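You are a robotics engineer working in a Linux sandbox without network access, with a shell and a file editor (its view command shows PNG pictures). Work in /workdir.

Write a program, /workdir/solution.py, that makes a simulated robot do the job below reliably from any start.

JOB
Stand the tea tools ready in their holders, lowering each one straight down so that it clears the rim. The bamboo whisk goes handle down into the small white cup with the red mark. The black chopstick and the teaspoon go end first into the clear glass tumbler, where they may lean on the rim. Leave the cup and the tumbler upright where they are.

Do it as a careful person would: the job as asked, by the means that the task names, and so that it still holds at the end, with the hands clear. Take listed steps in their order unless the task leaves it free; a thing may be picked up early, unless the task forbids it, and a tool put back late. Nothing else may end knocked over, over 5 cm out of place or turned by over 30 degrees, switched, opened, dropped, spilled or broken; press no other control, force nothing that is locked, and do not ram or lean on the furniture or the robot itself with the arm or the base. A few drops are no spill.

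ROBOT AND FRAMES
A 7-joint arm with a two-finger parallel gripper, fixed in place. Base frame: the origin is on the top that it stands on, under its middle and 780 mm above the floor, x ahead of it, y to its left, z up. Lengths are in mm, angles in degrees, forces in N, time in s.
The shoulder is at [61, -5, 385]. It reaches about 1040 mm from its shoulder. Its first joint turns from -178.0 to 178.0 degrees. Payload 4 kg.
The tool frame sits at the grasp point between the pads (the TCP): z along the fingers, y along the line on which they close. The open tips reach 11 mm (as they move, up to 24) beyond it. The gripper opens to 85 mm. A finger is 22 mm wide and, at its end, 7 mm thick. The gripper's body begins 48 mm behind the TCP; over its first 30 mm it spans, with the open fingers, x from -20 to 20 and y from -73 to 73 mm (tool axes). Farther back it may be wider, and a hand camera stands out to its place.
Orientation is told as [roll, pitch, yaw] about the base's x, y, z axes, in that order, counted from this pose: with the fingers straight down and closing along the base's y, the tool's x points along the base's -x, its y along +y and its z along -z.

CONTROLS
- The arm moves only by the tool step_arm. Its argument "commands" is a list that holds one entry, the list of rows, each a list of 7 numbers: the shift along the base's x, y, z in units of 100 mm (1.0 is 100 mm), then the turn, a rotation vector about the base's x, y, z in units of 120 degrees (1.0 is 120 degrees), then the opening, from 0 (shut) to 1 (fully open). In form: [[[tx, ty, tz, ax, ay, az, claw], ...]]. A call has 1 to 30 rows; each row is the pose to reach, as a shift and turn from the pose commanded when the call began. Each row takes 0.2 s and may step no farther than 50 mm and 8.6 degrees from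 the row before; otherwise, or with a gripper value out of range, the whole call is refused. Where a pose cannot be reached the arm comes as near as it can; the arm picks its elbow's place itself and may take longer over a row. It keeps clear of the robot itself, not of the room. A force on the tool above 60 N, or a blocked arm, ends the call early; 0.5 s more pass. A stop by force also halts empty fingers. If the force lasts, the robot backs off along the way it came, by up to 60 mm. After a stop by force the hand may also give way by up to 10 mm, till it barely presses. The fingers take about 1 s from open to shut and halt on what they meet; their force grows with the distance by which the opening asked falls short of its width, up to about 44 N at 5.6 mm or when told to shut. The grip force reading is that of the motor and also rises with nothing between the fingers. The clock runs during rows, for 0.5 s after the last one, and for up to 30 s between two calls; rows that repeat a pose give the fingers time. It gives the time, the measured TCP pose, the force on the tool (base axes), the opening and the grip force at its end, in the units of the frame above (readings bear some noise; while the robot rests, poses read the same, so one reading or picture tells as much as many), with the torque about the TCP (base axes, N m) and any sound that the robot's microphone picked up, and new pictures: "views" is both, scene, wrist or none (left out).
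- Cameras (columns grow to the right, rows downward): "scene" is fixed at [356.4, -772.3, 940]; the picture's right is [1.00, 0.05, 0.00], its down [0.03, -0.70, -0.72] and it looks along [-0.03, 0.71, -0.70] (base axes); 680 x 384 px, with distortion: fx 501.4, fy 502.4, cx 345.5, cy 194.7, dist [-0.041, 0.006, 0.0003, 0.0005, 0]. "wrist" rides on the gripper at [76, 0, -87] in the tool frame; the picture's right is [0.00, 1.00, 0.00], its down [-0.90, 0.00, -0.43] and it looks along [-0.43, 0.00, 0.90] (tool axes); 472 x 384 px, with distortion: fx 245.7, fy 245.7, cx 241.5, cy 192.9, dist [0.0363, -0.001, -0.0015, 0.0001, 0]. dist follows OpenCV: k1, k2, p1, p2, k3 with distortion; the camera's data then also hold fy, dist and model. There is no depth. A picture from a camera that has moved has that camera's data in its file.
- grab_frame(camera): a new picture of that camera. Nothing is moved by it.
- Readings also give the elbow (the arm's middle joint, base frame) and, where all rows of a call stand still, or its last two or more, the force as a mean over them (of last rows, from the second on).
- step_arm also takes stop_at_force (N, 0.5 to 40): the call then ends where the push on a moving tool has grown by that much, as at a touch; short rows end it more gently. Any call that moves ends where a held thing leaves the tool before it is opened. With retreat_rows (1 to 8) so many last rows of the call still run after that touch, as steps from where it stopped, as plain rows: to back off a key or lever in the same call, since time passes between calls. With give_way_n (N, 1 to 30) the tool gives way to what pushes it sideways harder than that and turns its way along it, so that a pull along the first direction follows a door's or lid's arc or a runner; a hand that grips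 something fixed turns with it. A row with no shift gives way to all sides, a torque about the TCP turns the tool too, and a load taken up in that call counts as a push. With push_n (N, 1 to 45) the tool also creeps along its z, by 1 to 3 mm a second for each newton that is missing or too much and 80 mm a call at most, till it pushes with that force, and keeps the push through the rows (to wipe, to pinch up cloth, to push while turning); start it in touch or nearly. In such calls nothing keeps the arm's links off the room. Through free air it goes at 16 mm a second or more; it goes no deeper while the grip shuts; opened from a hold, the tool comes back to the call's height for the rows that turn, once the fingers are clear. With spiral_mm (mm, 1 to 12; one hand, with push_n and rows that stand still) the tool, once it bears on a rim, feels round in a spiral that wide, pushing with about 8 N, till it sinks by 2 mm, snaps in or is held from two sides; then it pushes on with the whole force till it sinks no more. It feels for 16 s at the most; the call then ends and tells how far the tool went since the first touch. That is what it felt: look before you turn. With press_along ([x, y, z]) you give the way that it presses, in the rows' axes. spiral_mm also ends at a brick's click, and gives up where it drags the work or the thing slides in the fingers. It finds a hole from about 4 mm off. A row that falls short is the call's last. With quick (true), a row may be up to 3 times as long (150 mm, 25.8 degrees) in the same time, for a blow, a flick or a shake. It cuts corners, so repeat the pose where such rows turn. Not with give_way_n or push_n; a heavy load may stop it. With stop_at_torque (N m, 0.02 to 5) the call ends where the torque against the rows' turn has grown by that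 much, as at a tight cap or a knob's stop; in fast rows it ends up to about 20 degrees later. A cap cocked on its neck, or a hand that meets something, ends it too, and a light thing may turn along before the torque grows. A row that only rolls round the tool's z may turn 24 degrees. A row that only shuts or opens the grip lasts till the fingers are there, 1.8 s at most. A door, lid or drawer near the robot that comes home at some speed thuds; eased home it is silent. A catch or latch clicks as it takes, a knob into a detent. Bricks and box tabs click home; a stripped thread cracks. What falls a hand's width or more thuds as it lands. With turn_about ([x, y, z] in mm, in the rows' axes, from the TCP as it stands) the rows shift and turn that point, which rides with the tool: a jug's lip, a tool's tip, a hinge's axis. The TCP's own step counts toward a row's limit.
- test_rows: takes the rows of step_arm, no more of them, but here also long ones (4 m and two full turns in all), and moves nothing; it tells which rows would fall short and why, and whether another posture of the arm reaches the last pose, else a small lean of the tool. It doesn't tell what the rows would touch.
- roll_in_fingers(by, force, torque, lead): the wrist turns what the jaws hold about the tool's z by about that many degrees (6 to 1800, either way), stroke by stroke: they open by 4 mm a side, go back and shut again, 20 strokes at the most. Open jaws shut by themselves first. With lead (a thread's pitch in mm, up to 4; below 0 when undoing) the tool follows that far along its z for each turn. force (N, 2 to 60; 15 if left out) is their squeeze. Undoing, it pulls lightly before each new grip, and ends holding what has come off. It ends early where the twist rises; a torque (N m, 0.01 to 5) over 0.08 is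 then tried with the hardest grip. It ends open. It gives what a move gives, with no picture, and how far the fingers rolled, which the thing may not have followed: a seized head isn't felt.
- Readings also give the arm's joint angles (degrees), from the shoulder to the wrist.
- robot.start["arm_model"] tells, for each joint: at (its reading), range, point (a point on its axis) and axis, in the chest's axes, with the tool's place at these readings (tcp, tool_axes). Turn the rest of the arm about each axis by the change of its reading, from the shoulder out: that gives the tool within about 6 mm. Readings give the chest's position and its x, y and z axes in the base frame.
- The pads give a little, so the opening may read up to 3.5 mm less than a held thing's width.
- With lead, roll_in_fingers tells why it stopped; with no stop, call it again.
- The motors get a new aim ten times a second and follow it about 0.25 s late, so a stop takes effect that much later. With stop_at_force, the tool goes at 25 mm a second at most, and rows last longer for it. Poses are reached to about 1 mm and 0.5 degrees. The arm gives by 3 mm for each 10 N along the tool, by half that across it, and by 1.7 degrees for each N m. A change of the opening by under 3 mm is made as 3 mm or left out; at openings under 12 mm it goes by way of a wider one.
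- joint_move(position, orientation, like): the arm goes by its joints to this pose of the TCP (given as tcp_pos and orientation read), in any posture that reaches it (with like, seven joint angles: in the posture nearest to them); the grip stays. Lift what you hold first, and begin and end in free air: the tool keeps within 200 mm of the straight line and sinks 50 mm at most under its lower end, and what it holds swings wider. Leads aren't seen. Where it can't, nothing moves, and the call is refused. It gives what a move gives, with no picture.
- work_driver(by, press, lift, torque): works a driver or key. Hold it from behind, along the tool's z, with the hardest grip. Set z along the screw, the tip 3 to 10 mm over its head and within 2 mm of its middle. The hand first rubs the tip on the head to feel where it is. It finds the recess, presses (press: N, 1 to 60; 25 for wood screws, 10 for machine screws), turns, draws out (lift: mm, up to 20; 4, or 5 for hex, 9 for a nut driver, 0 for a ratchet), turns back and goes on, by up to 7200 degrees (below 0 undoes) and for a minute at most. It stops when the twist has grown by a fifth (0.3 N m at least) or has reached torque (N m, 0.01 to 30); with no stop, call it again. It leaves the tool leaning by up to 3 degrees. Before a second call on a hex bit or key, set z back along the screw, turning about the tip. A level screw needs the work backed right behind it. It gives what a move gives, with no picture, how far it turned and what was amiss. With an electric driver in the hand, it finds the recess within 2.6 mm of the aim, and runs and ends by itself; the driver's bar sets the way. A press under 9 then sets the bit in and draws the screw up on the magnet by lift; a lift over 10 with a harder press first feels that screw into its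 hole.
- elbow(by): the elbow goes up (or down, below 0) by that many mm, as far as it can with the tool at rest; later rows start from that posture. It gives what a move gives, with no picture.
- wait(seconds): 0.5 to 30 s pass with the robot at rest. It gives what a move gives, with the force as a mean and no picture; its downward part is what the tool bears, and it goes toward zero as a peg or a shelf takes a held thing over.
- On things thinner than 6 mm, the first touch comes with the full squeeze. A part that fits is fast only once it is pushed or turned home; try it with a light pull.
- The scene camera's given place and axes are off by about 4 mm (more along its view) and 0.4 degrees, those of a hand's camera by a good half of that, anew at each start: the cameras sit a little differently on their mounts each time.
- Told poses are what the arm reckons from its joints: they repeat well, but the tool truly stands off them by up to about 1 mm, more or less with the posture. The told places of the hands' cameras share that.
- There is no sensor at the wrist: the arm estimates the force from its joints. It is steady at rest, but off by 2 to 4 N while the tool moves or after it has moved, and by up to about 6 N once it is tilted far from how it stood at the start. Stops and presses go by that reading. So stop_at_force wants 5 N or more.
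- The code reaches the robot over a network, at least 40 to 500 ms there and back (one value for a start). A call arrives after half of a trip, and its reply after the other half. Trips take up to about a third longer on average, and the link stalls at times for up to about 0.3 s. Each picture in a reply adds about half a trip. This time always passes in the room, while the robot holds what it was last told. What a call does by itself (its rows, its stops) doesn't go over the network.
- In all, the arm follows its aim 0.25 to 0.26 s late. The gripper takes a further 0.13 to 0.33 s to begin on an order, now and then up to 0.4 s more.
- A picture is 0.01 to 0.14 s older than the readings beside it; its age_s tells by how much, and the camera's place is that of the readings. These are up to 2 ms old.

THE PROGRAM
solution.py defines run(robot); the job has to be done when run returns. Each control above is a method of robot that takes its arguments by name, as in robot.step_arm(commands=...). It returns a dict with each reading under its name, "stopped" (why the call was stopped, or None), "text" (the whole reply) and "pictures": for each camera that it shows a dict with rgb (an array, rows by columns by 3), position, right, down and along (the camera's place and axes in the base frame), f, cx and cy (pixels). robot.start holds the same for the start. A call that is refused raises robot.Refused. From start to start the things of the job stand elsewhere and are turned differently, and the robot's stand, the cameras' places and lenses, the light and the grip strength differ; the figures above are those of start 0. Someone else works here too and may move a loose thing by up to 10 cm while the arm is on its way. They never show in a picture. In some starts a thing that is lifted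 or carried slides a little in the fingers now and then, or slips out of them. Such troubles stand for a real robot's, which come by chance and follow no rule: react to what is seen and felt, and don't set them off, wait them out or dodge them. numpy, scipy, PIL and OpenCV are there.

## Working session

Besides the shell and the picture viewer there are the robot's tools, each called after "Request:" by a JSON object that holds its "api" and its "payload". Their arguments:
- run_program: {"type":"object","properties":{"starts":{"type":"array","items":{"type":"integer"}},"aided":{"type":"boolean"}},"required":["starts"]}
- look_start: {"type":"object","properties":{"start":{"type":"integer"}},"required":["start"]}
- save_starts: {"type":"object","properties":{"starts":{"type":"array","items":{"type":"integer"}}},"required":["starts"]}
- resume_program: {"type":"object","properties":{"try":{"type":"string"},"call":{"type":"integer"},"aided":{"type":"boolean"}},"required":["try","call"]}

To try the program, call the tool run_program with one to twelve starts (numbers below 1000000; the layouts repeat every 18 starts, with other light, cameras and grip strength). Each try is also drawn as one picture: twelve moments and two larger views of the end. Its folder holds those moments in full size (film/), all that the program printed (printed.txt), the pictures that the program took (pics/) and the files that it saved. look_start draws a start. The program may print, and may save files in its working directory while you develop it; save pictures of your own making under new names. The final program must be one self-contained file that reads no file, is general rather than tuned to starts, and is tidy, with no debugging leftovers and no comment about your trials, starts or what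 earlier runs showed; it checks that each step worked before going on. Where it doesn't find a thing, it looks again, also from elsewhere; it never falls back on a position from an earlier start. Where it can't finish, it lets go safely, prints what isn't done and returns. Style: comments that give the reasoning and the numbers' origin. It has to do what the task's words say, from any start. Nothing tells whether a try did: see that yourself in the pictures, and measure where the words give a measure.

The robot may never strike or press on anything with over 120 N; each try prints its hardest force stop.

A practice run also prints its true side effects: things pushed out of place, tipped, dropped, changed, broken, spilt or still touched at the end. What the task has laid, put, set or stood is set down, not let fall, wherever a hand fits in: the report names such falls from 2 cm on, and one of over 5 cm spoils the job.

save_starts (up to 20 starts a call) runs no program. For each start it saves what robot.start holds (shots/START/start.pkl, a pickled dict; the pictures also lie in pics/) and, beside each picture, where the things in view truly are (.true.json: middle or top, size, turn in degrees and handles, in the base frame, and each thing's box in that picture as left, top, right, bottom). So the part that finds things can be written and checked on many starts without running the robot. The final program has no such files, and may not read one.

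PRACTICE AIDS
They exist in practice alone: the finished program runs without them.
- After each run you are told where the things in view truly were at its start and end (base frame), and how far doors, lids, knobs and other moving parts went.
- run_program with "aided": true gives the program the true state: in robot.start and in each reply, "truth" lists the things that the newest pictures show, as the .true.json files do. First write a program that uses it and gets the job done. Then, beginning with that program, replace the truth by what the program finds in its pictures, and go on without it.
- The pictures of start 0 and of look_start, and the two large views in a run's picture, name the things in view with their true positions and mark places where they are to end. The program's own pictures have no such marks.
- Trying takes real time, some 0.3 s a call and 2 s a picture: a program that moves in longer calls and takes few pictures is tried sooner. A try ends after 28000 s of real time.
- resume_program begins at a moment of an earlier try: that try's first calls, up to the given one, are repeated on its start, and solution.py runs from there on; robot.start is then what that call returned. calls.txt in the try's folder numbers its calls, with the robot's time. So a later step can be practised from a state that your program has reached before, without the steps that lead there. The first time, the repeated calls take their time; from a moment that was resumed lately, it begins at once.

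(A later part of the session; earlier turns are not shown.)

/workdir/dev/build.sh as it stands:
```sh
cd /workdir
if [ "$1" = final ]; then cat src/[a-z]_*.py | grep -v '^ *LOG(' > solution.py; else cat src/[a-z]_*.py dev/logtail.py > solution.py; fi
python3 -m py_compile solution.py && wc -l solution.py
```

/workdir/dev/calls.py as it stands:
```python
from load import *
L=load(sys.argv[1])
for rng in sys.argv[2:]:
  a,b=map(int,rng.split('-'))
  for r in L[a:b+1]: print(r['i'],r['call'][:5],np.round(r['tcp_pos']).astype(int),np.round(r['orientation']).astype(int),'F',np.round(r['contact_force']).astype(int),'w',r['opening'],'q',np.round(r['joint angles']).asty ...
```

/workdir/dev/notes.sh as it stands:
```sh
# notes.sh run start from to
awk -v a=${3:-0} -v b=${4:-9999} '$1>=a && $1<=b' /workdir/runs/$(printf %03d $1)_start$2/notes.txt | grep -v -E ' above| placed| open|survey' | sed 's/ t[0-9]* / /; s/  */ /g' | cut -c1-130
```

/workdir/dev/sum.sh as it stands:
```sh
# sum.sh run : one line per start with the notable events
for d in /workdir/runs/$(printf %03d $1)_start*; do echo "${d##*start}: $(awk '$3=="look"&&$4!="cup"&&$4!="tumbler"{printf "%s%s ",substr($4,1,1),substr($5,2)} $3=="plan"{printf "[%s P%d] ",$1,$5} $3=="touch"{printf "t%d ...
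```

```bash
cd /workdir; sh dev/sum.sh 20; for s in 131 135 142; do n=$(grep 'held thing left' runs/020_start$s/notes.txt | cut -d' ' -f1); echo == $s; sh dev/notes.sh 20 $s $((n-16)) $((n+22)) | grep -E 'plan|look teasp'; python3 dev/calls.py 20_$s $((n-2))-$n | cut -c1-75; done
```

```text
130: S w.61 [49 P3] Ht11 Ht1 t0 w.70 c.55 [100 P4] !106:is_no_longer_where_it c.55 [123 P6] t0 t0 c.56 t.43 [172 P10] t0 t2 t.07 w.67 c.54 t.12 t.09 
131: S w.31 [49 P2] Ht5 Ht0 t-1 w.25 c.39 [100 P5] t0 t2 c.56 t.31 [155 P34] t0 !168:move_ended_early_(stopped_in t.30 [185 P23] !192:is_no_longer_where_it t.34 [208 P23] t0 t-1 t.06 w.30 c.53 t.05 
132: S w.47 [48 P4] Ht1 t0 w.53 c.52 [93 P3] t0 t0 c.57 t.35 [145 P17] t0 t-1 t.06 w.47 c.53 t.08 
133: S w.33 [47 P7] Ht1 t0 w.36 c.52 [93 P3] t0 t3 c.61 t.38 [149 P10] t0 t1 t.07 w.42 c.53 t.07 
134: S w.35 [47 P7] !54:is_no_longer_where_it w.90 w.94 [81 P11] Ht3 t0 w.29 c.48 [130 P6] t0 t-2 c.57 t.36 [178 P10] t0 t0 t.07 w.32 c.57 t.08 
135: S w.33 [50 P4] Ht2 t0 w.36 c.43 [100 P3] t0 t3 c.56 t.35 [148 P12] t0 !163:move_ended_early_(stopped_in t.10 w.32 c.55 t.08 
136: S w.42 [48 P3] Ht1 t0 w.25 c.57 [96 P3] t0 t4 c.57 t.35 [146 P11] t0 t-3 t.11 t.11 w.24 c.53 t.09 
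137: S w.18 [48 P4] Ht2 t0 w.27 c.43 [98 P5] t0 t0 c.38 t.33 [152 P10] t0 t-4 t.05 w.26 c.36 t.05 
138: S w.48 [47 P2] !53:is_no_longer_where_it w.85 [70 P17] Ht5 Ht1 t1 w.35 c.52 [120 P4] t0 t4 c.57 t.37 [178 P10] t0 t-6 t.09 w.33 c.53 t.10 
140: S w.44 [48 P4] Ht3 t-1 w.42 c.53 [97 P3] t0 t3 c.60 t.40 [147 P6] t0 t1 t.11 t.11 w.44 c.56 t.09 
141: S w.38 [48 P2] Ht2 t0 w.53 c.55 [96 P6] t0 t3 c.63 t.34 [153 P10] t0 t-1 t.09 w.48 c.52 t.10 
142: S w.39 [48 P6] !55:is_no_longer_where_it w.39 [71 P7] Ht3 t0 w.44 c.47 [124 P6] t0 t1 c.56 t.36 [180 P13] t0 !192:move_ended_early_(stopped_in t.29 [210 P20] t0 t-1 t.10 w.42 c.49 t.06 
== 131
154 look teaspoon 0.31 <teasp 428,-111,6 t90 h-45>
155 plan cost 34.5 flip 0 along 116 hand [135. -20. -0.] to [ 341. -179. 135. 60. 70. -0.] final [ 5. 19.]
185 look teaspoon 0.30 <teasp 430,-46,6 t90 h16>
185 plan cost 23.8 flip 1 along 80 hand [-164. 30. 0.] to [ 354. -157. 104. -120. -60. -0.] final [0. 0.]
166 step_ [390 -72  26] [  0 -20 -45] F [-2  0  1] w 9.2 q [-31  69 -43 140
167 step_ [390 -73  57] [  0 -20 -45] F [-2  1  0] w 9.2 q [-32  63 -45 141
168 step_ [406 -73 225] [  0  16 -75] F [-1  0  0] w 0.0 q [-66  50 -71 110
== 135
148 look teaspoon 0.35 <teasp 503,-12,6 t90 h-121>
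148 plan cost 12.5 flip 0 along 104 hand [-121. 10. -0.] to [ 397. -153. 119. -105. -80. -0.] final [0. 0.]
181 look teaspoon 0.10 <teasp 324,-234,6 t90 h37>
161 step_ [ 401 -136  223] [ -1 -80  76] F [-2 -2 -1] w 8.8 q [-80  72 -37 
162 step_ [ 396 -153  179] [ -1 -80  76] F [-2  0 -3] w 8.8 q [-80  78 -34 
163 step_ [ 397 -153  132] [ -1 -80  76] F [-1 -1  0] w 0.0 q [-79  83 -33 
== 142
180 look teaspoon 0.36 <teasp 452,-43,6 t90 h-24>
180 plan cost 13.0 flip 0 along 104 hand [-24. 10. -0.] to [ 334. -184. 119. -120. -80. -0.] final [0. 0.]
210 look teaspoon 0.29 <teasp 420,-24,6 t90 h-23>
210 plan cost 20.4 flip 0 along 104 hand [157. -0. -0.] to [ 334. -182. 116. 60. 90. -0.] final [0. 0.]
190 step_ [417 -30  26] [  0  10 156] F [-1 -1  1] w 8.5 q [  8  52  13 132
191 step_ [418 -28  56] [  0  10 156] F [0 2 1] w 8.5 q [  7  47  11 133  2
192 step_ [417 -28 137] [  0   9 155] F [-1  1  0] w 0.0 q [ -2  32   0 131
```

```bash
cd /workdir && sh dev/build.sh final && (python3 -m pyflakes solution.py 2>&1 | head); grep -n -i -E 'LOG\(|open\(|pickle|truth|debug|trial|start [0-9]|run [0-9]|TODO' solution.py | grep -v 'np\.log(' ; awk 'length>120' solution.py | wc -l; python3 - <<'E'
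import ast,re,collections
s=open('/workdir/solution.py').read(); t=ast.parse(s)
used=collections.Counter([n.id for n in ast.walk(t) if isinstance(n,ast.Name) and isinstance(n.ctx,ast.Load)]+[n.attr for n in ast.walk(t) if isinstance(n,ast.Attribute) and isinstance(n.ctx,ast.Load)])
print('unused defs',[n.name for n in ast.walk(t) if isinstance(n,(ast.FunctionDef,ast.ClassDef)) and not used[n.name] and not n.name.startswith('__')])
for f in ast.walk(t):
    if isinstance(f,ast.FunctionDef):
        ld={n.id for n in ast.walk(f) if isinstance(n,ast.Name) and isinstance(n.ctx,ast.Load)}
        u={n.id for n in ast.walk(f) if isinstance(n,ast.Name) and isinstance(n.ctx,ast.Store)}-ld-{'_'}
        if u: print(f.name,u)
print([n%18 for n in (143,144,145,146,147,175,90007,412345,777777,31415,271828,650003)])
E
md5sum solution.py
```

```text
1545 solution.py
python3.13: No module named pyflakes
0
unused defs []
[17, 0, 1, 2, 3, 13, 7, 1, 15, 5, 10, 5]
fdf421e0561b476ba9aabe94d3534604  solution.py
```

Request:
{"api": "run_program", "payload": {"starts": [143,144,145,146,147,175,90007,412345,777777,31415,271828,650003]}}

```text
start 143: the program ran to its end; ended at 520 s after 436 calls; force stops 0; side effects: none; picture: runs/021_start143/film.png
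truly, at the start (base frame, mm): bamboo whisk middle [510.0, 39.0, 54.0], turned 21.0 degrees; sake cup top [667.0, 348.0, 5.0], turned -36.0 degrees; teaspoon middle [544.0, -21.0, 7.0], turned -135.0 degrees; chopstick middle [375.0, 7.0, 4.0], turned -135.0 degrees; steel mixing bowl middle [613.0, -231.0, 49.0], turned -135.0 degrees; small dish middle [669.0, 3.0, 12.0], turned -65.0 degrees; tumbler middle [375.0, -119.0, 46.0], turned 154.0 degrees; small dish middle [734.0, -61.0, 12.0], turned -135.0 degrees; plastic cup middle [609.0, 210.0, 146.0], turned -135.0 degrees; plastic cup middle [609.0, 210.0, 141.0], turned -135.0 degrees; plastic cup middle [609.0, 210.0, 136.0], turned -135.0 degrees; tea bowl middle [721.0, 105.0, 30.0], turned -135.0 degrees; plastic cup middle [609.0, 210.0, 131.0], turned -135.0 degrees; plastic cup middle [609.0, 210.0, 126.0], turned -135.0 degrees; plastic cup middle [609.0, 210.0, 121.0], turned -135.0 degrees; plastic cup middle [609.0, 210.0, 116.0], turned -135.0 degrees
truly, at the end (base frame, mm): bamboo whisk middle [667.0, 348.0, 59.0], turned 102.0 degrees; sake cup top [667.0, 348.0, 5.0], turned -36.0 degrees; teaspoon middle [378.0, -107.0, 67.0], turned -102.0 degrees; tumbler top [375.0, -119.0, 12.0], turned 154.0 degrees; chopstick middle [339.0, -99.0, 103.0], turned -26.0 degrees; tumbler middle [375.0, -119.0, 46.0], turned 154.0 degrees; steel mixing bowl middle [613.0, -231.0, 49.0], turned -135.0 degrees; plastic glove middle [231.0, -205.0, 2.0], its own corners [[198.0, -88.0, 0.0], [88.0, -180.0, 0.0], [157.0, -305.0, 16.0], [351.0, -233.0, 10.0]], 100% lying open; plastic glove middle [230.0, -217.0, 0.0], its own corners [[176.0, -90.0, 0.0], [84.0, -204.0, 0.0], [162.0, -331.0, 1.0],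 [365.0, -288.0, 0.0]], 100% lying open; plastic glove middle [419.0, -437.0, 0.0], its own corners [[324.0, -304.0, 0.0], [258.0, -449.0, 1.0], [456.0, -580.0, 0.0], [583.0, -407.0, 0.0]], 100% lying open; plastic glove middle [425.0, -438.0, 1.0], its own corners [[390.0, -299.0, 0.0], [272.0, -413.0, 1.0], [446.0, -579.0, 6.0], [580.0, -427.0, 6.0]], 100% lying open; small dish middle [669.0, 3.0, 12.0], turned -65.0 degrees; small dish middle [734.0, -61.0, 12.0], turned -135.0 degrees
truly, parts that move: kettle lid turns from 0 (shut) to 82 (open) degrees: -0 at the start, -0 to -0 on the way, -0 at the end; kettle switch turns from 0 (shut) to 14 (open) degrees: 0 at the start, 0 to 0 on the way, 0 at the end
The whisk needs another attempt: it is no longer where it was.
The whisk stands in the cup.
The chopstick stands in the tumbler.
The teaspoon stands in the tumbler.

start 144: the program ran to its end; ended at 478 s after 378 calls; force stops 0; side effects: none; picture: runs/021_start144/film.png
truly, at the start (base frame, mm): bamboo whisk middle [510.0, 42.0, 54.0], turned 111.0 degrees; sake cup top [485.0, 163.0, 5.0], turned 129.0 degrees; teaspoon middle [544.0, -21.0, 7.0], turned -135.0 degrees; tumbler top [370.0, -93.0, 12.0], turned -149.0 degrees; chopstick middle [375.0, 7.0, 4.0], turned -135.0 degrees; steel mixing bowl middle [613.0, -231.0, 49.0], turned -135.0 degrees; tumbler middle [370.0, -93.0, 46.0], turned -149.0 degrees; small dish middle [669.0, 3.0, 12.0], turned -65.0 degrees; small dish middle [734.0, -61.0, 12.0], turned -135.0 degrees; plastic glove middle [425.0, -438.0, 1.0], its own corners [[390.0, -299.0, 0.0], [272.0, -413.0, 1.0], [446.0, -579.0, 6.0], [580.0, -427.0, 6.0]], 100% lying open; plastic glove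 middle [419.0, -437.0, 0.0], its own corners [[324.0, -304.0, 0.0], [258.0, -449.0, 1.0], [456.0, -580.0, 0.0], [583.0, -407.0, 0.0]], 100% lying open; plastic glove middle [231.0, -205.0, 2.0], its own corners [[198.0, -88.0, 0.0], [88.0, -180.0, 0.0], [157.0, -305.0, 16.0], [351.0, -233.0, 10.0]], 100% lying open; plastic glove middle [230.0, -217.0, 0.0], its own corners [[176.0, -90.0, 0.0], [84.0, -204.0, 0.0], [162.0, -331.0, 1.0], [365.0, -288.0, 0.0]], 100% lying open
truly, at the end (base frame, mm): bamboo whisk middle [481.0, 162.0, 59.0], turned 92.0 degrees; sake cup top [485.0, 163.0, 5.0], turned 129.0 degrees; teaspoon middle [375.0, -81.0, 68.0], turned -113.0 degrees; tumbler top [370.0, -93.0, 12.0], turned -149.0 degrees; chopstick middle [335.0, -70.0, 102.0], turned -30.0 degrees; tumbler middle [370.0, -93.0, 46.0], turned -149.0 degrees; small cup middle [485.0, 163.0, 23.0], turned 129.0 degrees; steel mixing bowl middle [613.0, -231.0, 49.0], turned -135.0 degrees; plastic cup middle [609.0, 210.0, 146.0], turned -135.0 degrees; plastic cup middle [609.0, 210.0, 141.0], turned -135.0 degrees; plastic cup middle [609.0, 210.0, 136.0], turned -135.0 degrees; plastic cup middle [609.0, 210.0, 131.0], turned -135.0 degrees; plastic cup middle [609.0, 210.0, 126.0], turned -135.0 degrees; plastic cup middle [609.0, 210.0, 121.0], turned -135.0 degrees; small dish middle [669.0, 3.0, 12.0], turned -65.0 degrees; plastic cup middle [609.0, 210.0, 116.0], turned -135.0 degrees
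truly, parts that move: kettle lid turns from 0 (shut) to 82 (open) degrees: -0 at the start, -0 to -0 on the way, -0 at the end; kettle switch turns from 0 (shut) to 14 (open) degrees: 0 at the start, 0 to 0 on the way, 0 at the end
The teaspoon needs another attempt: the move ended early (stopped in row 5: the held thing left the tool; the commanded pose is now the measured one).
The whisk stands in the cup.
The chopstick stands in the tumbler.
The teaspoon stands in the tumbler.

start 145: the program ran to its end; ended at 467 s after 374 calls; force stops 0; side effects: none; picture: runs/021_start145/film.png
truly, at the start (base frame, mm): bamboo whisk middle [508.0, 6.0, 54.0], turned 150.0 degrees; sake cup top [450.0, 135.0, 5.0], turned 134.0 degrees; teaspoon middle [460.0, -57.0, 7.0], turned -37.0 degrees; tumbler top [370.0, -190.0, 12.0], turned -141.0 degrees; chopstick middle [339.0, -28.0, 4.0], turned -135.0 degrees; plastic cup middle [574.0, 175.0, 146.0], turned -135.0 degrees; plastic cup middle [574.0, 175.0, 141.0], turned -135.0 degrees; plastic cup middle [574.0, 175.0, 136.0], turned -135.0 degrees; plastic cup middle [574.0, 175.0, 131.0], turned -135.0 degrees; plastic cup middle [574.0, 175.0, 126.0], turned -135.0 degrees; plastic cup middle [574.0, 175.0, 121.0], turned -135.0 degrees; plastic cup middle [574.0, 175.0, 116.0], turned -135.0 degrees; plastic cup middle [574.0, 175.0, 111.0], turned -135.0 degrees; plastic cup middle [574.0, 175.0, 106.0], turned -135.0 degrees; plastic cup middle [574.0, 175.0, 101.0], turned -135.0 degrees; plastic cup middle [574.0, 175.0, 96.0], turned -135.0 degrees
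truly, at the end (base frame, mm): bamboo whisk middle [448.0, 138.0, 59.0], turned 10.0 degrees; sake cup top [450.0, 135.0, 5.0], turned 134.0 degrees; teaspoon middle [378.0, -181.0, 67.0], turned -132.0 degrees; tumbler top [370.0, -190.0, 12.0], turned -141.0 degrees; chopstick middle [335.0, -167.0, 103.0], turned -30.0 degrees; tumbler middle [370.0, -190.0, 46.0], turned -141.0 degrees; plastic glove middle [196.0, -241.0, 2.0], its own corners [[163.0, -123.0, 0.0], [53.0, -215.0, 0.0], [122.0, -340.0, 16.0], [316.0, -269.0, 10.0]], 100% lying open; plastic glove middle [195.0, -252.0, 0.0], its own corners [[141.0, -126.0, 0.0], [49.0, -239.0, 0.0], [126.0, -366.0, 1.0], [329.0, -324.0, 0.0]], 100% lying open; small cup middle [450.0, 135.0, 23.0], turned 134.0 degrees; plastic cup middle [574.0, 175.0, 146.0], turned -135.0 degrees; plastic cup middle [574.0, 175.0, 141.0], turned -135.0 degrees; plastic cup middle [574.0, 175.0, 136.0], turned -135.0 degrees; plastic cup middle [574.0, 175.0, 131.0], turned -135.0 degrees; plastic cup middle [574.0, 175.0, 126.0], turned -135.0 degrees; steel mixing bowl middle [578.0, -266.0, 49.0], turned -135.0 degrees; plastic cup middle [574.0, 175.0, 121.0], turned -135.0 degrees
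truly, parts that move: kettle switch turns from 0 (shut) to 14 (open) degrees: 0 at the start, 0 to 0 on the way, 0 at the end; kettle lid turns from 0 (shut) to 82 (open) degrees: -0 at the start, -0 to -0 on the way, -0 at the end
The whisk needs another attempt: it is no longer where it was.
The whisk stands in the cup.
The chopstick stands in the tumbler.
The teaspoon stands in the tumbler.

start 146: the program ran to its end; ended at 637 s after 461 calls; force stops 0; side effects: none; picture: runs/021_start146/film.png
truly, at the start (base frame, mm): bamboo whisk middle [512.0, 68.0, 54.0], turned 44.0 degrees; sake cup top [833.0, 115.0, 5.0], turned -12.0 degrees; teaspoon middle [458.0, -29.0, 7.0], turned 170.0 degrees; tumbler top [371.0, -125.0, 12.0], turned 153.0 degrees; chopstick middle [339.0, -28.0, 4.0], turned -135.0 degrees; steel mixing bowl middle [578.0, -266.0, 49.0], turned -135.0 degrees; tumbler middle [371.0, -125.0, 46.0], turned 153.0 degrees; plastic glove middle [390.0, -473.0, 1.0], its own corners [[354.0, -334.0, 0.0], [237.0, -448.0, 1.0], [411.0, -614.0, 6.0], [544.0, -462.0, 6.0]], 100% lying open; plastic glove middle [383.0, -472.0, 0.0], its own corners [[289.0, -340.0, 0.0], [223.0, -484.0, 1.0], [421.0, -616.0, 0.0], [548.0, -442.0, 0.0]], 100% lying open; small dish middle [698.0, -96.0, 12.0], turned -135.0 degrees; small dish middle [633.0, -33.0, 12.0], turned -65.0 degrees; plastic glove middle [196.0, -241.0, 2.0], its own corners [[163.0, -123.0, 0.0], [53.0, -215.0, 0.0], [122.0, -340.0, 16.0], [316.0, -269.0, 10.0]], 100% lying open; plastic glove middle [195.0, -252.0, 0.0], its own corners [[141.0, -126.0, 0.0], [49.0, -239.0, 0.0], [126.0, -366.0, 1.0], [329.0, -324.0, 0.0]], 100% lying open
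truly, at the end (base frame, mm): bamboo whisk middle [827.0, 113.0, 59.0], turned -97.0 degrees; sake cup top [833.0, 115.0, 5.0], turned -12.0 degrees; teaspoon middle [365.0, -136.0, 67.0], turned 61.0 degrees; tumbler top [371.0, -125.0, 12.0], turned 153.0 degrees; chopstick middle [333.0, -110.0, 103.0], turned -27.0 degrees; tumbler middle [371.0, -125.0, 46.0], turned 153.0 degrees; steel mixing bowl middle [578.0, -266.0, 49.0], turned -135.0 degrees; plastic glove middle [196.0, -241.0, 2.0], its own corners [[163.0, -123.0, 0.0], [53.0, -215.0, 0.0], [122.0, -340.0, 16.0], [316.0, -269.0, 10.0]], 100% lying open; plastic glove middle [195.0, -252.0, 0.0], its own corners [[141.0, -126.0, 0.0], [49.0, -239.0, 0.0], [126.0, -366.0, 1.0], [329.0, -324.0, 0.0]], 100% lying open; plastic glove middle [383.0, -472.0, 0.0], its own corners [[289.0, -340.0, 0.0], [223.0, -484.0, 1.0], [421.0, -616.0, 0.0], [548.0, -442.0, 0.0]], 100% lying open; small dish middle [633.0, -33.0, 12.0], turned -65.0 degrees; plastic glove middle [390.0, -473.0, 1.0], its own corners [[354.0, -334.0, 0.0], [237.0, -448.0, 1.0], [411.0, -614.0, 6.0], [544.0, -462.0, 6.0]], 100% lying open; small dish middle [698.0, -96.0, 12.0], turned -135.0 degrees; plastic cup middle [574.0, 175.0, 146.0], turned -135.0 degrees; plastic cup middle [574.0, 175.0, 141.0], turned -135.0 degrees; plastic cup middle [574.0, 175.0, 136.0], turned -135.0 degrees
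truly, parts that move: kettle lid turns from 0 (shut) to 82 (open) degrees: -0 at the start, -0 to -0 on the way, -0 at the end; kettle switch turns from 0 (shut) to 14 (open) degrees: 0 at the start, 0 to 0 on the way, 0 at the end
The whisk needs another attempt: it is no longer where it was.
The whisk stands in the cup.
The chopstick stands in the tumbler.
The teaspoon stands in the tumbler.

start 147: the program ran to its end; ended at 407 s after 322 calls; force stops 0; side effects: none; picture: runs/021_start147/film.png
truly, at the start (base frame, mm): bamboo whisk middle [497.0, 46.0, 54.0], turned 41.0 degrees; sake cup top [737.0, 274.0, 5.0], turned 154.0 degrees; teaspoon middle [474.0, -53.0, 7.0], turned 122.0 degrees; chopstick middle [368.0, 21.0, 4.0], turned -130.0 degrees; plastic cup middle [609.0, 210.0, 146.0], turned -135.0 degrees; plastic cup middle [609.0, 210.0, 141.0], turned -135.0 degrees; plastic cup middle [609.0, 210.0, 136.0], turned -135.0 degrees; plastic cup middle [609.0, 210.0, 131.0], turned -135.0 degrees; plastic cup middle [609.0, 210.0, 126.0], turned -135.0 degrees; plastic cup middle [609.0, 210.0, 121.0], turned -135.0 degrees; plastic cup middle [609.0, 210.0, 116.0], turned -135.0 degrees; plastic cup middle [609.0, 210.0, 111.0], turned -135.0 degrees; plastic cup middle [609.0, 210.0, 106.0], turned -135.0 degrees; plastic cup middle [609.0, 210.0, 101.0], turned -135.0 degrees; plastic cup middle [609.0, 210.0, 96.0], turned -135.0 degrees; plastic cup middle [609.0, 210.0, 92.0], turned -135.0 degrees
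truly, at the end (base frame, mm): bamboo whisk middle [740.0, 275.0, 59.0], turned -53.0 degrees; teaspoon middle [416.0, -116.0, 71.0], turned 39.0 degrees; tumbler top [401.0, -134.0, 12.0], turned -163.0 degrees; chopstick middle [365.0, -115.0, 103.0], turned -32.0 degrees; tumbler middle [401.0, -134.0, 46.0], turned -163.0 degrees; plastic glove middle [231.0, -205.0, 2.0], its own corners [[198.0, -88.0, 0.0], [88.0, -180.0, 0.0], [157.0, -305.0, 16.0], [351.0, -233.0, 10.0]], 100% lying open; plastic glove middle [230.0, -217.0, 0.0], its own corners [[176.0, -90.0, 0.0], [84.0, -204.0, 0.0], [162.0, -331.0, 1.0], [365.0, -288.0, 0.0]], 100% lying open; plastic glove middle [419.0, -437.0, 0.0], its own corners [[324.0, -304.0, 0.0], [258.0, -449.0, 1.0], [456.0, -580.0, 0.0], [583.0, -407.0, 0.0]], 100% lying open; plastic glove middle [425.0, -438.0, 1.0], its own corners [[390.0, -299.0, 0.0], [272.0, -413.0, 1.0], [446.0, -579.0, 6.0], [580.0, -427.0, 6.0]], 100% lying open; steel mixing bowl middle [613.0, -231.0, 49.0], turned -135.0 degrees; kettle lid middle [209.0, -641.0, 215.0], turned to -0.0 degrees (shut 0.0, open 82.0); kitchen scale middle [25.0, -421.0, 9.0], turned -132.0 degrees
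truly, parts that move: kettle lid turns from 0 (shut) to 82 (open) degrees: -0 at the start, -0 to -0 on the way, -0 at the end; kettle switch turns from 0 (shut) to 14 (open) degrees: 0 at the start, 0 to 0 on the way, 0 at the end
The whisk stands in the cup.
The chopstick stands in the tumbler.
The teaspoon stands in the tumbler.

start 175: the program ran to its end; ended at 525 s after 374 calls; force stops 0; side effects: none; picture: runs/021_start175/film.png
truly, at the start (base frame, mm): bamboo whisk middle [673.0, 214.0, 54.0], turned 53.0 degrees; sake cup top [746.0, 419.0, 5.0], turned -32.0 degrees; teaspoon middle [583.0, 185.0, 7.0], turned 155.0 degrees; tumbler top [470.0, 109.0, 12.0], turned -7.0 degrees; chopstick middle [424.0, 33.0, 4.0], turned -45.0 degrees; tumbler middle [470.0, 109.0, 46.0], turned -7.0 degrees; steel mixing bowl middle [719.0, -125.0, 49.0], turned -135.0 degrees; plastic glove middle [337.0, -99.0, 2.0], its own corners [[304.0, 18.0, 0.0], [194.0, -74.0, 0.0], [263.0, -199.0, 16.0], [457.0, -127.0, 10.0]], 100% lying open; plastic glove middle [336.0, -111.0, 0.0], its own corners [[282.0, 16.0, 0.0], [190.0, -98.0, 0.0], [268.0, -224.0, 1.0], [471.0, -182.0, 0.0]], 100% lying open; small dish middle [775.0, 109.0, 12.0], turned -65.0 degrees; small dish middle [840.0, 45.0, 12.0], turned -135.0 degrees; plastic cup middle [715.0, 316.0, 146.0], turned -135.0 degrees; plastic glove middle [525.0, -331.0, 0.0], its own corners [[430.0, -198.0, 0.0], [364.0, -343.0, 1.0], [562.0, -474.0, 0.0], [689.0, -301.0, 0.0]], 100% lying open; plastic cup middle [715.0, 316.0, 141.0], turned -135.0 degrees; plastic glove middle [531.0, -332.0, 1.0], its own corners [[496.0, -193.0, 0.0], [378.0, -307.0, 1.0], [552.0, -473.0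, 6.0], [685.0, -321.0, 6.0]], 100% lying open; plastic cup middle [715.0, 316.0, 136.0], turned -135.0 degrees
truly, at the end (base frame, mm): bamboo whisk middle [748.0, 419.0, 59.0], turned 7.0 degrees; sake cup top [746.0, 419.0, 5.0], turned -32.0 degrees; teaspoon middle [474.0, 97.0, 67.0], turned 102.0 degrees; tumbler top [470.0, 109.0, 12.0], turned -7.0 degrees; chopstick middle [428.0, 104.0, 103.0], turned -1.0 degrees; tumbler middle [470.0, 109.0, 46.0], turned -7.0 degrees; steel mixing bowl middle [719.0, -125.0, 49.0], turned -135.0 degrees; plastic glove middle [337.0, -99.0, 2.0], its own corners [[304.0, 18.0, 0.0], [194.0, -74.0, 0.0], [263.0, -199.0, 16.0], [457.0, -127.0, 10.0]], 100% lying open; plastic glove middle [336.0, -111.0, 0.0], its own corners [[282.0, 16.0, 0.0], [190.0, -98.0, 0.0], [268.0, -224.0, 1.0], [471.0, -182.0, 0.0]], 100% lying open; small dish middle [775.0, 109.0, 12.0], turned -65.0 degrees; plastic cup middle [715.0, 316.0, 146.0], turned -135.0 degrees; plastic cup middle [715.0, 316.0, 141.0], turned -135.0 degrees; plastic cup middle [715.0, 316.0, 136.0], turned -135.0 degrees; plastic cup middle [715.0, 316.0, 131.0], turned -135.0 degrees; plastic cup middle [715.0, 316.0, 126.0], turned -135.0 degrees; plastic glove middle [525.0, -331.0, 0.0], its own corners [[430.0, -198.0, 0.0], [364.0, -343.0, 1.0], [562.0, -474.0, 0.0], [689.0, -301.0, 0.0]], 100% lying open
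truly, parts that move: kettle lid turns from 0 (shut) to 82 (open) degrees: -0 at the start, -0 to -0 on the way, -0 at the end; kettle switch turns from 0 (shut) to 14 (open) degrees: 0 at the start, 0 to 0 on the way, 0 at the end; kitchen scale tare button slides from 0 (shut) to 2 (open) mm: -0 at the start, -0 to -0 on the way, -0 at the end
The chopstick needs another attempt: the move ended early (stopped in row 5: the held thing left the tool; the commanded pose is now the measured one).
The whisk stands in the cup.
The chopstick stands in the tumbler.
The teaspoon stands in the tumbler.

start 90007: the program ran to its end; ended at 633 s after 463 calls; force stops 0; side effects: none; picture: runs/021_start90007/film.png
truly, at the start (base frame, mm): bamboo whisk middle [526.0, 109.0, 54.0], turned -101.0 degrees; sake cup top [649.0, 310.0, 5.0], turned -45.0 degrees; teaspoon middle [544.0, -21.0, 7.0], turned -135.0 degrees; tumbler top [392.0, -126.0, 12.0], turned 73.0 degrees; chopstick middle [375.0, 7.0, 4.0], turned -135.0 degrees; tumbler middle [392.0, -126.0, 46.0], turned 73.0 degrees; plastic glove middle [419.0, -437.0, 0.0], its own corners [[324.0, -304.0, 0.0], [258.0, -449.0, 1.0], [456.0, -580.0, 0.0], [583.0, -407.0, 0.0]], 100% lying open; plastic glove middle [231.0, -205.0, 2.0], its own corners [[198.0, -88.0, 0.0], [88.0, -180.0, 0.0], [157.0, -305.0, 16.0], [351.0, -233.0, 10.0]], 100% lying open; plastic glove middle [230.0, -217.0, 0.0], its own corners [[176.0, -90.0, 0.0], [84.0, -204.0, 0.0], [162.0, -331.0, 1.0], [365.0, -288.0, 0.0]], 100% lying open; plastic glove middle [425.0, -438.0, 1.0], its own corners [[390.0, -299.0, 0.0], [272.0, -413.0, 1.0], [446.0, -579.0, 6.0], [580.0, -427.0, 6.0]], 100% lying open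; steel mixing bowl middle [613.0, -231.0, 49.0], turned -135.0 degrees; kettle lid middle [209.0, -641.0, 215.0], turned to -0.0 degrees (shut 0.0, open 82.0)
truly, at the end (base frame, mm): bamboo whisk middle [653.0, 308.0, 59.0], turned -178.0 degrees; teaspoon middle [385.0, -143.0, 82.0], turned 59.0 degrees; tumbler top [392.0, -126.0, 12.0], turned 73.0 degrees; chopstick middle [357.0, -107.0, 103.0], turned -31.0 degrees; plastic glove middle [231.0, -205.0, 2.0], its own corners [[198.0, -88.0, 0.0], [88.0, -180.0, 0.0], [157.0, -305.0, 16.0], [351.0, -233.0, 10.0]], 100% lying open; plastic glove middle [230.0, -217.0, 0.0], its own corners [[176.0, -90.0, 0.0], [84.0, -204.0, 0.0], [162.0, -331.0, 1.0], [365.0, -288.0, 0.0]], 100% lying open; tumbler middle [392.0, -126.0, 46.0], turned 73.0 degrees; plastic glove middle [419.0, -437.0, 0.0], its own corners [[324.0, -304.0, 0.0], [258.0, -449.0, 1.0], [456.0, -580.0, 0.0], [583.0, -407.0, 0.0]], 100% lying open; plastic glove middle [425.0, -438.0, 1.0], its own corners [[390.0, -299.0, 0.0], [272.0, -413.0, 1.0], [446.0, -579.0, 6.0], [580.0, -427.0, 6.0]], 100% lying open; kitchen scale middle [25.0, -421.0, 9.0], turned -132.0 degrees; steel mixing bowl middle [613.0, -231.0, 49.0], turned -135.0 degrees; kettle lid middle [209.0, -641.0, 215.0], turned to -0.0 degrees (shut 0.0, open 82.0)
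truly, parts that move: kettle lid turns from 0 (shut) to 82 (open) degrees: -0 at the start, -0 to -0 on the way, -0 at the end; kettle switch turns from 0 (shut) to 14 (open) degrees: 0 at the start, 0 to 0 on the way, 0 at the end
The whisk needs another attempt: it is no longer where it was.
The chopstick needs another attempt: the move ended early (stopped in row 3: the held thing left the tool; the commanded pose is now the measured one).
The whisk stands in the cup.
The chopstick stands in the tumbler.
The teaspoon stands in the tumbler.

start 412345: the program ran to its end; ended at 639 s after 471 calls; force stops 0; side effects: none; picture: runs/021_start412345/film.png
truly, at the start (base frame, mm): bamboo whisk middle [508.0, 6.0, 54.0], turned 150.0 degrees; sake cup top [450.0, 135.0, 5.0], turned 134.0 degrees; teaspoon middle [460.0, -57.0, 7.0], turned -37.0 degrees; tumbler top [370.0, -190.0, 12.0], turned -141.0 degrees; chopstick middle [339.0, -28.0, 4.0], turned -135.0 degrees; plastic cup middle [574.0, 175.0, 146.0], turned -135.0 degrees; plastic cup middle [574.0, 175.0, 141.0], turned -135.0 degrees; plastic cup middle [574.0, 175.0, 136.0], turned -135.0 degrees; plastic cup middle [574.0, 175.0, 131.0], turned -135.0 degrees; plastic cup middle [574.0, 175.0, 126.0], turned -135.0 degrees; plastic cup middle [574.0, 175.0, 121.0], turned -135.0 degrees; plastic cup middle [574.0, 175.0, 116.0], turned -135.0 degrees; plastic cup middle [574.0, 175.0, 111.0], turned -135.0 degrees; plastic cup middle [574.0, 175.0, 106.0], turned -135.0 degrees; plastic cup middle [574.0, 175.0, 101.0], turned -135.0 degrees; plastic cup middle [574.0, 175.0, 96.0], turned -135.0 degrees
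truly, at the end (base frame, mm): bamboo whisk middle [447.0, 135.0, 59.0], turned -1.0 degrees; sake cup top [450.0, 135.0, 5.0], turned 134.0 degrees; teaspoon middle [383.0, -160.0, 80.0], turned -135.0 degrees; tumbler top [370.0, -190.0, 12.0], turned -141.0 degrees; chopstick middle [333.0, -172.0, 103.0], turned -31.0 degrees; tumbler middle [370.0, -190.0, 46.0], turned -141.0 degrees; small cup middle [450.0, 135.0, 23.0], turned 134.0 degrees; plastic cup middle [574.0, 175.0, 146.0], turned -135.0 degrees; plastic cup middle [574.0, 175.0, 141.0], turned -135.0 degrees; plastic cup middle [574.0, 175.0, 136.0], turned -135.0 degrees; plastic glove middle [196.0, -241.0, 2.0], its own corners [[163.0, -123.0, 0.0], [53.0, -215.0, 0.0], [121.0, -340.0, 16.0], [316.0, -269.0, 10.0]], 100% lying open; plastic cup middle [574.0, 175.0, 131.0], turned -135.0 degrees; plastic cup middle [574.0, 175.0, 126.0], turned -135.0 degrees; plastic cup middle [574.0, 175.0, 121.0], turned -135.0 degrees; plastic glove middle [195.0, -252.0, 0.0], its own corners [[141.0, -126.0, 0.0], [49.0, -239.0, 0.0], [126.0, -366.0, 1.0], [329.0, -324.0, 0.0]], 100% lying open; plastic cup middle [574.0, 175.0, 116.0], turned -135.0 degrees
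truly, parts that move: kettle switch turns from 0 (shut) to 14 (open) degrees: 0 at the start, 0 to 0 on the way, 0 at the end; kettle lid turns from 0 (shut) to 82 (open) degrees: -0 at the start, -0 to -0 on the way, -0 at the end
The whisk needs another attempt: it is no longer where it was.
The whisk stands in the cup.
The chopstick stands in the tumbler.
The teaspoon stands in the tumbler.

start 777777: the program ran to its end; ended at 859 s after 693 calls; force stops 0; side effects: none; picture: runs/021_start777777/film.png
truly, at the start (base frame, mm): bamboo whisk middle [441.0, -27.0, 54.0], turned 1.0 degrees; sake cup top [692.0, 253.0, 5.0], turned -119.0 degrees; teaspoon middle [509.0, -56.0, 7.0], turned -135.0 degrees; chopstick middle [339.0, -28.0, 4.0], turned -135.0 degrees; plastic cup middle [574.0, 175.0, 146.0], turned -135.0 degrees; plastic cup middle [574.0, 175.0, 141.0], turned -135.0 degrees; plastic cup middle [574.0, 175.0, 136.0], turned -135.0 degrees; plastic cup middle [574.0, 175.0, 131.0], turned -135.0 degrees; plastic cup middle [574.0, 175.0, 126.0], turned -135.0 degrees; plastic cup middle [574.0, 175.0, 121.0], turned -135.0 degrees; plastic cup middle [574.0, 175.0, 116.0], turned -135.0 degrees; plastic cup middle [574.0, 175.0, 111.0], turned -135.0 degrees; plastic cup middle [574.0, 175.0, 106.0], turned -135.0 degrees; plastic cup middle [574.0, 175.0, 101.0], turned -135.0 degrees; plastic cup middle [574.0, 175.0, 96.0], turned -135.0 degrees; plastic cup middle [574.0, 175.0, 92.0], turned -135.0 degrees
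truly, at the end (base frame, mm): bamboo whisk middle [695.0, 252.0, 59.0], turned -176.0 degrees; sake cup top [692.0, 253.0, 5.0], turned -119.0 degrees; teaspoon middle [353.0, -114.0, 67.0], turned 46.0 degrees; tumbler top [362.0, -105.0, 12.0], turned -107.0 degrees; chopstick middle [325.0, -86.0, 102.0], turned -32.0 degrees; tumbler middle [362.0, -105.0, 46.0], turned -107.0 degrees; plastic glove middle [196.0, -241.0, 2.0], its own corners [[163.0, -123.0, 0.0], [53.0, -215.0, 0.0], [122.0, -340.0, 16.0], [316.0, -269.0, 10.0]], 100% lying open; plastic glove middle [195.0, -252.0, 0.0], its own corners [[141.0, -126.0, 0.0], [49.0, -239.0, 0.0], [126.0, -366.0, 1.0], [329.0, -324.0, 0.0]], 100% lying open; steel mixing bowl middle [578.0, -266.0, 49.0], turned -135.0 degrees; plastic glove middle [383.0, -472.0, 0.0], its own corners [[289.0, -340.0, 0.0], [223.0, -484.0, 1.0], [421.0, -616.0, 0.0], [548.0, -442.0, 0.0]], 100% lying open; plastic glove middle [390.0, -473.0, 1.0], its own corners [[354.0, -334.0, 0.0], [237.0, -448.0, 1.0], [411.0, -614.0, 6.0], [544.0, -462.0, 6.0]], 100% lying open
truly, parts that move: kettle lid turns from 0 (shut) to 82 (open) degrees: -0 at the start, -0 to -0 on the way, -0 at the end; kettle switch turns from 0 (shut) to 14 (open) degrees: 0 at the start, 0 to 0 on the way, 0 at the end
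The whisk needs another attempt: it is no longer where it was.
The whisk needs another attempt: it is no longer where it was.
The teaspoon needs another attempt: the move ended early (stopped in row 7: the held thing left the tool; the commanded pose is now the measured one).
The teaspoon needs another attempt: the fingers did not get a good hold of it.
The teaspoon needs another attempt: the move ended early (stopped in row 15: the held thing left the tool; the commanded pose is now the measured one).
The whisk stands in the cup.
The chopstick stands in the tumbler.
The teaspoon stands in the tumbler.

start 31415: the program ran to its end; ended at 409 s after 332 calls; force stops 0; side effects: none; picture: runs/021_start31415/film.png
truly, at the start (base frame, mm): bamboo whisk middle [477.0, 96.0, 54.0], turned -159.0 degrees; sake cup top [721.0, 217.0, 5.0], turned -90.0 degrees; teaspoon middle [426.0, -112.0, 7.0], turned -45.0 degrees; tumbler top [355.0, -155.0, 12.0], turned 126.0 degrees; chopstick middle [342.0, -58.0, 4.0], turned -135.0 degrees; steel mixing bowl middle [578.0, -266.0, 49.0], turned -135.0 degrees; tumbler middle [355.0, -155.0, 46.0], turned 126.0 degrees; small dish middle [633.0, -33.0, 12.0], turned -65.0 degrees; small dish middle [698.0, -96.0, 12.0], turned -135.0 degrees; plastic cup middle [574.0, 175.0, 146.0], turned -135.0 degrees; plastic cup middle [574.0, 175.0, 141.0], turned -135.0 degrees; plastic cup middle [574.0, 175.0, 136.0], turned -135.0 degrees; plastic cup middle [574.0, 175.0, 131.0], turned -135.0 degrees; plastic cup middle [574.0, 175.0, 126.0], turned -135.0 degrees; tea bowl middle [685.0, 69.0, 30.0], turned -135.0 degrees; plastic cup middle [574.0, 175.0, 121.0], turned -135.0 degrees
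truly, at the end (base frame, mm): bamboo whisk middle [723.0, 217.0, 59.0], turned -169.0 degrees; sake cup top [721.0, 216.0, 5.0], turned -90.0 degrees; teaspoon middle [344.0, -142.0, 68.0], turned -25.0 degrees; tumbler top [355.0, -155.0, 12.0], turned 126.0 degrees; chopstick middle [315.0, -143.0, 103.0], turned -26.0 degrees; tumbler middle [355.0, -155.0, 46.0], turned 126.0 degrees; steel mixing bowl middle [578.0, -266.0, 49.0], turned -135.0 degrees; plastic glove middle [196.0, -241.0, 2.0], its own corners [[163.0, -123.0, 0.0], [53.0, -215.0, 0.0], [122.0, -340.0, 16.0], [316.0, -269.0, 10.0]], 100% lying open; plastic glove middle [195.0, -252.0, 0.0], its own corners [[141.0, -126.0, 0.0], [49.0, -239.0, 0.0], [126.0, -366.0, 1.0], [329.0, -324.0, 0.0]], 100% lying open; plastic glove middle [383.0, -472.0, 0.0], its own corners [[289.0, -340.0, 0.0], [223.0, -484.0, 1.0], [421.0, -616.0, 0.0], [548.0, -442.0, 0.0]], 100% lying open; plastic glove middle [390.0, -473.0, 1.0], its own corners [[354.0, -334.0, 0.0], [237.0, -448.0, 1.0], [411.0, -614.0, 6.0], [544.0, -462.0, 6.0]], 100% lying open; small dish middle [633.0, -33.0, 12.0], turned -65.0 degrees; small dish middle [698.0, -96.0, 12.0], turned -135.0 degrees
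truly, parts that move: kettle lid turns from 0 (shut) to 82 (open) degrees: -0 at the start, -0 to -0 on the way, -0 at the end; kettle switch turns from 0 (shut) to 14 (open) degrees: 0 at the start, 0 to 0 on the way, 0 at the end
The whisk stands in the cup.
The chopstick stands in the tumbler.
The teaspoon stands in the tumbler.

start 271828: the program ran to its end; ended at 459 s after 333 calls; force stops 0; side effects: none; picture: runs/021_start271828/film.png
truly, at the start (base frame, mm): bamboo whisk middle [502.0, 69.0, 54.0], turned 107.0 degrees; sake cup top [667.0, 243.0, 5.0], turned -68.0 degrees; teaspoon middle [529.0, -11.0, 7.0], turned 44.0 degrees; chopstick middle [340.0, -9.0, 4.0], turned -131.0 degrees; tumbler middle [393.0, -103.0, 46.0], turned 134.0 degrees; plastic glove middle [196.0, -241.0, 2.0], its own corners [[163.0, -123.0, 0.0], [53.0, -215.0, 0.0], [122.0, -340.0, 16.0], [316.0, -269.0, 10.0]], 100% lying open; plastic glove middle [195.0, -252.0, 0.0], its own corners [[141.0, -126.0, 0.0], [49.0, -239.0, 0.0], [126.0, -366.0, 1.0], [329.0, -324.0, 0.0]], 100% lying open; steel mixing bowl middle [578.0, -266.0, 49.0], turned -135.0 degrees; plastic glove middle [383.0, -472.0, 0.0], its own corners [[289.0, -340.0, 0.0], [223.0, -484.0, 1.0], [421.0, -616.0, 0.0], [548.0, -442.0, 0.0]], 100% lying open; plastic glove middle [390.0, -473.0, 1.0], its own corners [[354.0, -334.0, 0.0], [237.0, -448.0, 1.0], [411.0, -614.0, 6.0], [544.0, -462.0, 6.0]], 100% lying open; small dish middle [633.0, -33.0, 12.0], turned -65.0 degrees; kettle lid middle [173.0, -676.0, 215.0], turned to -0.0 degrees (shut 0.0, open 82.0); small dish middle [698.0, -96.0, 12.0], turned -135.0 degrees
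truly, at the end (base frame, mm): bamboo whisk middle [666.0, 243.0, 59.0], turned 107.0 degrees; sake cup top [667.0, 243.0, 5.0], turned -68.0 degrees; teaspoon middle [400.0, -92.0, 67.0], turned -110.0 degrees; tumbler top [393.0, -103.0, 12.0], turned 134.0 degrees; chopstick middle [358.0, -81.0, 103.0], turned -28.0 degrees; tumbler middle [393.0, -103.0, 46.0], turned 134.0 degrees; steel mixing bowl middle [578.0, -266.0, 49.0], turned -135.0 degrees; small dish middle [633.0, -33.0, 12.0], turned -65.0 degrees; small dish middle [698.0, -96.0, 12.0], turned -135.0 degrees; plastic cup middle [574.0, 175.0, 146.0], turned -135.0 degrees; plastic cup middle [574.0, 175.0, 141.0], turned -135.0 degrees; plastic cup middle [574.0, 175.0, 136.0], turned -135.0 degrees; plastic cup middle [574.0, 175.0, 131.0], turned -135.0 degrees; plastic cup middle [574.0, 175.0, 126.0], turned -135.0 degrees; plastic cup middle [574.0, 175.0, 121.0], turned -135.0 degrees; plastic cup middle [574.0, 175.0, 116.0], turned -135.0 degrees
truly, parts that move: kettle lid turns from 0 (shut) to 82 (open) degrees: -0 at the start, -0 to -0 on the way, -0 at the end; kettle switch turns from 0 (shut) to 14 (open) degrees: 0 at the start, 0 to 0 on the way, 0 at the end
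The whisk stands in the cup.
The chopstick stands in the tumbler.
The teaspoon stands in the tumbler.

start 650003: the program ran to its end; ended at 564 s after 446 calls; force stops 0; side effects: none; picture: runs/021_start650003/film.png
truly, at the start (base frame, mm): bamboo whisk middle [477.0, 96.0, 54.0], turned -159.0 degrees; sake cup top [721.0, 217.0, 5.0], turned -90.0 degrees; teaspoon middle [426.0, -112.0, 7.0], turned -45.0 degrees; chopstick middle [342.0, -58.0, 4.0], turned -135.0 degrees; steel mixing bowl middle [578.0, -266.0, 49.0], turned -135.0 degrees; tumbler middle [355.0, -155.0, 46.0], turned 126.0 degrees; small dish middle [633.0, -33.0, 12.0], turned -65.0 degrees; small dish middle [698.0, -96.0, 12.0], turned -135.0 degrees; plastic cup middle [574.0, 175.0, 146.0], turned -135.0 degrees; plastic cup middle [574.0, 175.0, 141.0], turned -135.0 degrees; plastic cup middle [574.0, 175.0, 136.0], turned -135.0 degrees; plastic cup middle [574.0, 175.0, 131.0], turned -135.0 degrees; plastic cup middle [574.0, 175.0, 126.0], turned -135.0 degrees; plastic cup middle [574.0, 175.0, 121.0], turned -135.0 degrees; tea bowl middle [685.0, 69.0, 30.0], turned -135.0 degrees; plastic cup middle [574.0, 175.0, 116.0], turned -135.0 degrees
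truly, at the end (base frame, mm): bamboo whisk middle [722.0, 219.0, 59.0], turned -161.0 degrees; sake cup top [721.0, 217.0, 5.0], turned -90.0 degrees; teaspoon middle [427.0, -114.0, 7.0], turned -32.0 degrees; chopstick middle [314.0, -150.0, 102.0], turned -15.0 degrees; tumbler middle [355.0, -155.0, 46.0], turned 126.0 degrees; steel mixing bowl middle [578.0, -266.0, 49.0], turned -135.0 degrees; small dish middle [633.0, -33.0, 12.0], turned -65.0 degrees; small dish middle [698.0, -96.0, 12.0], turned -135.0 degrees; plastic cup middle [574.0, 175.0, 146.0], turned -135.0 degrees; plastic cup middle [574.0, 175.0, 141.0], turned -135.0 degrees; plastic cup middle [574.0, 175.0, 136.0], turned -135.0 degrees; plastic cup middle [574.0, 175.0, 131.0], turned -135.0 degrees; plastic cup middle [574.0, 175.0, 126.0], turned -135.0 degrees; plastic cup middle [574.0, 175.0, 121.0], turned -135.0 degrees; plastic cup middle [574.0, 175.0, 116.0], turned -135.0 degrees; plastic cup middle [574.0, 175.0, 111.0], turned -135.0 degrees
truly, parts that move: kettle lid turns from 0 (shut) to 82 (open) degrees: -0 at the start, -0 to -0 on the way, -0 at the end
The whisk needs another attempt: there is no clear way to take it to its place.
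The teaspoon needs another attempt: it is no longer where it was.
The teaspoon needs another attempt: the fingers did not get a good hold of it.
The teaspoon needs another attempt: the fingers did not get a good hold of it.
The whisk stands in the cup.
The chopstick stands in the tumbler.
NOT DONE: the teaspoon is not known to stand in the tumbler: there is no clear way to take it to its place.
```

```bash
cd /workdir && cp solution.py /tmp/final_021.py && cp solution.py dev/final_021.py && cp -r src /tmp/src_021 && sh dev/build.sh
```

```text
1598 solution.py
```

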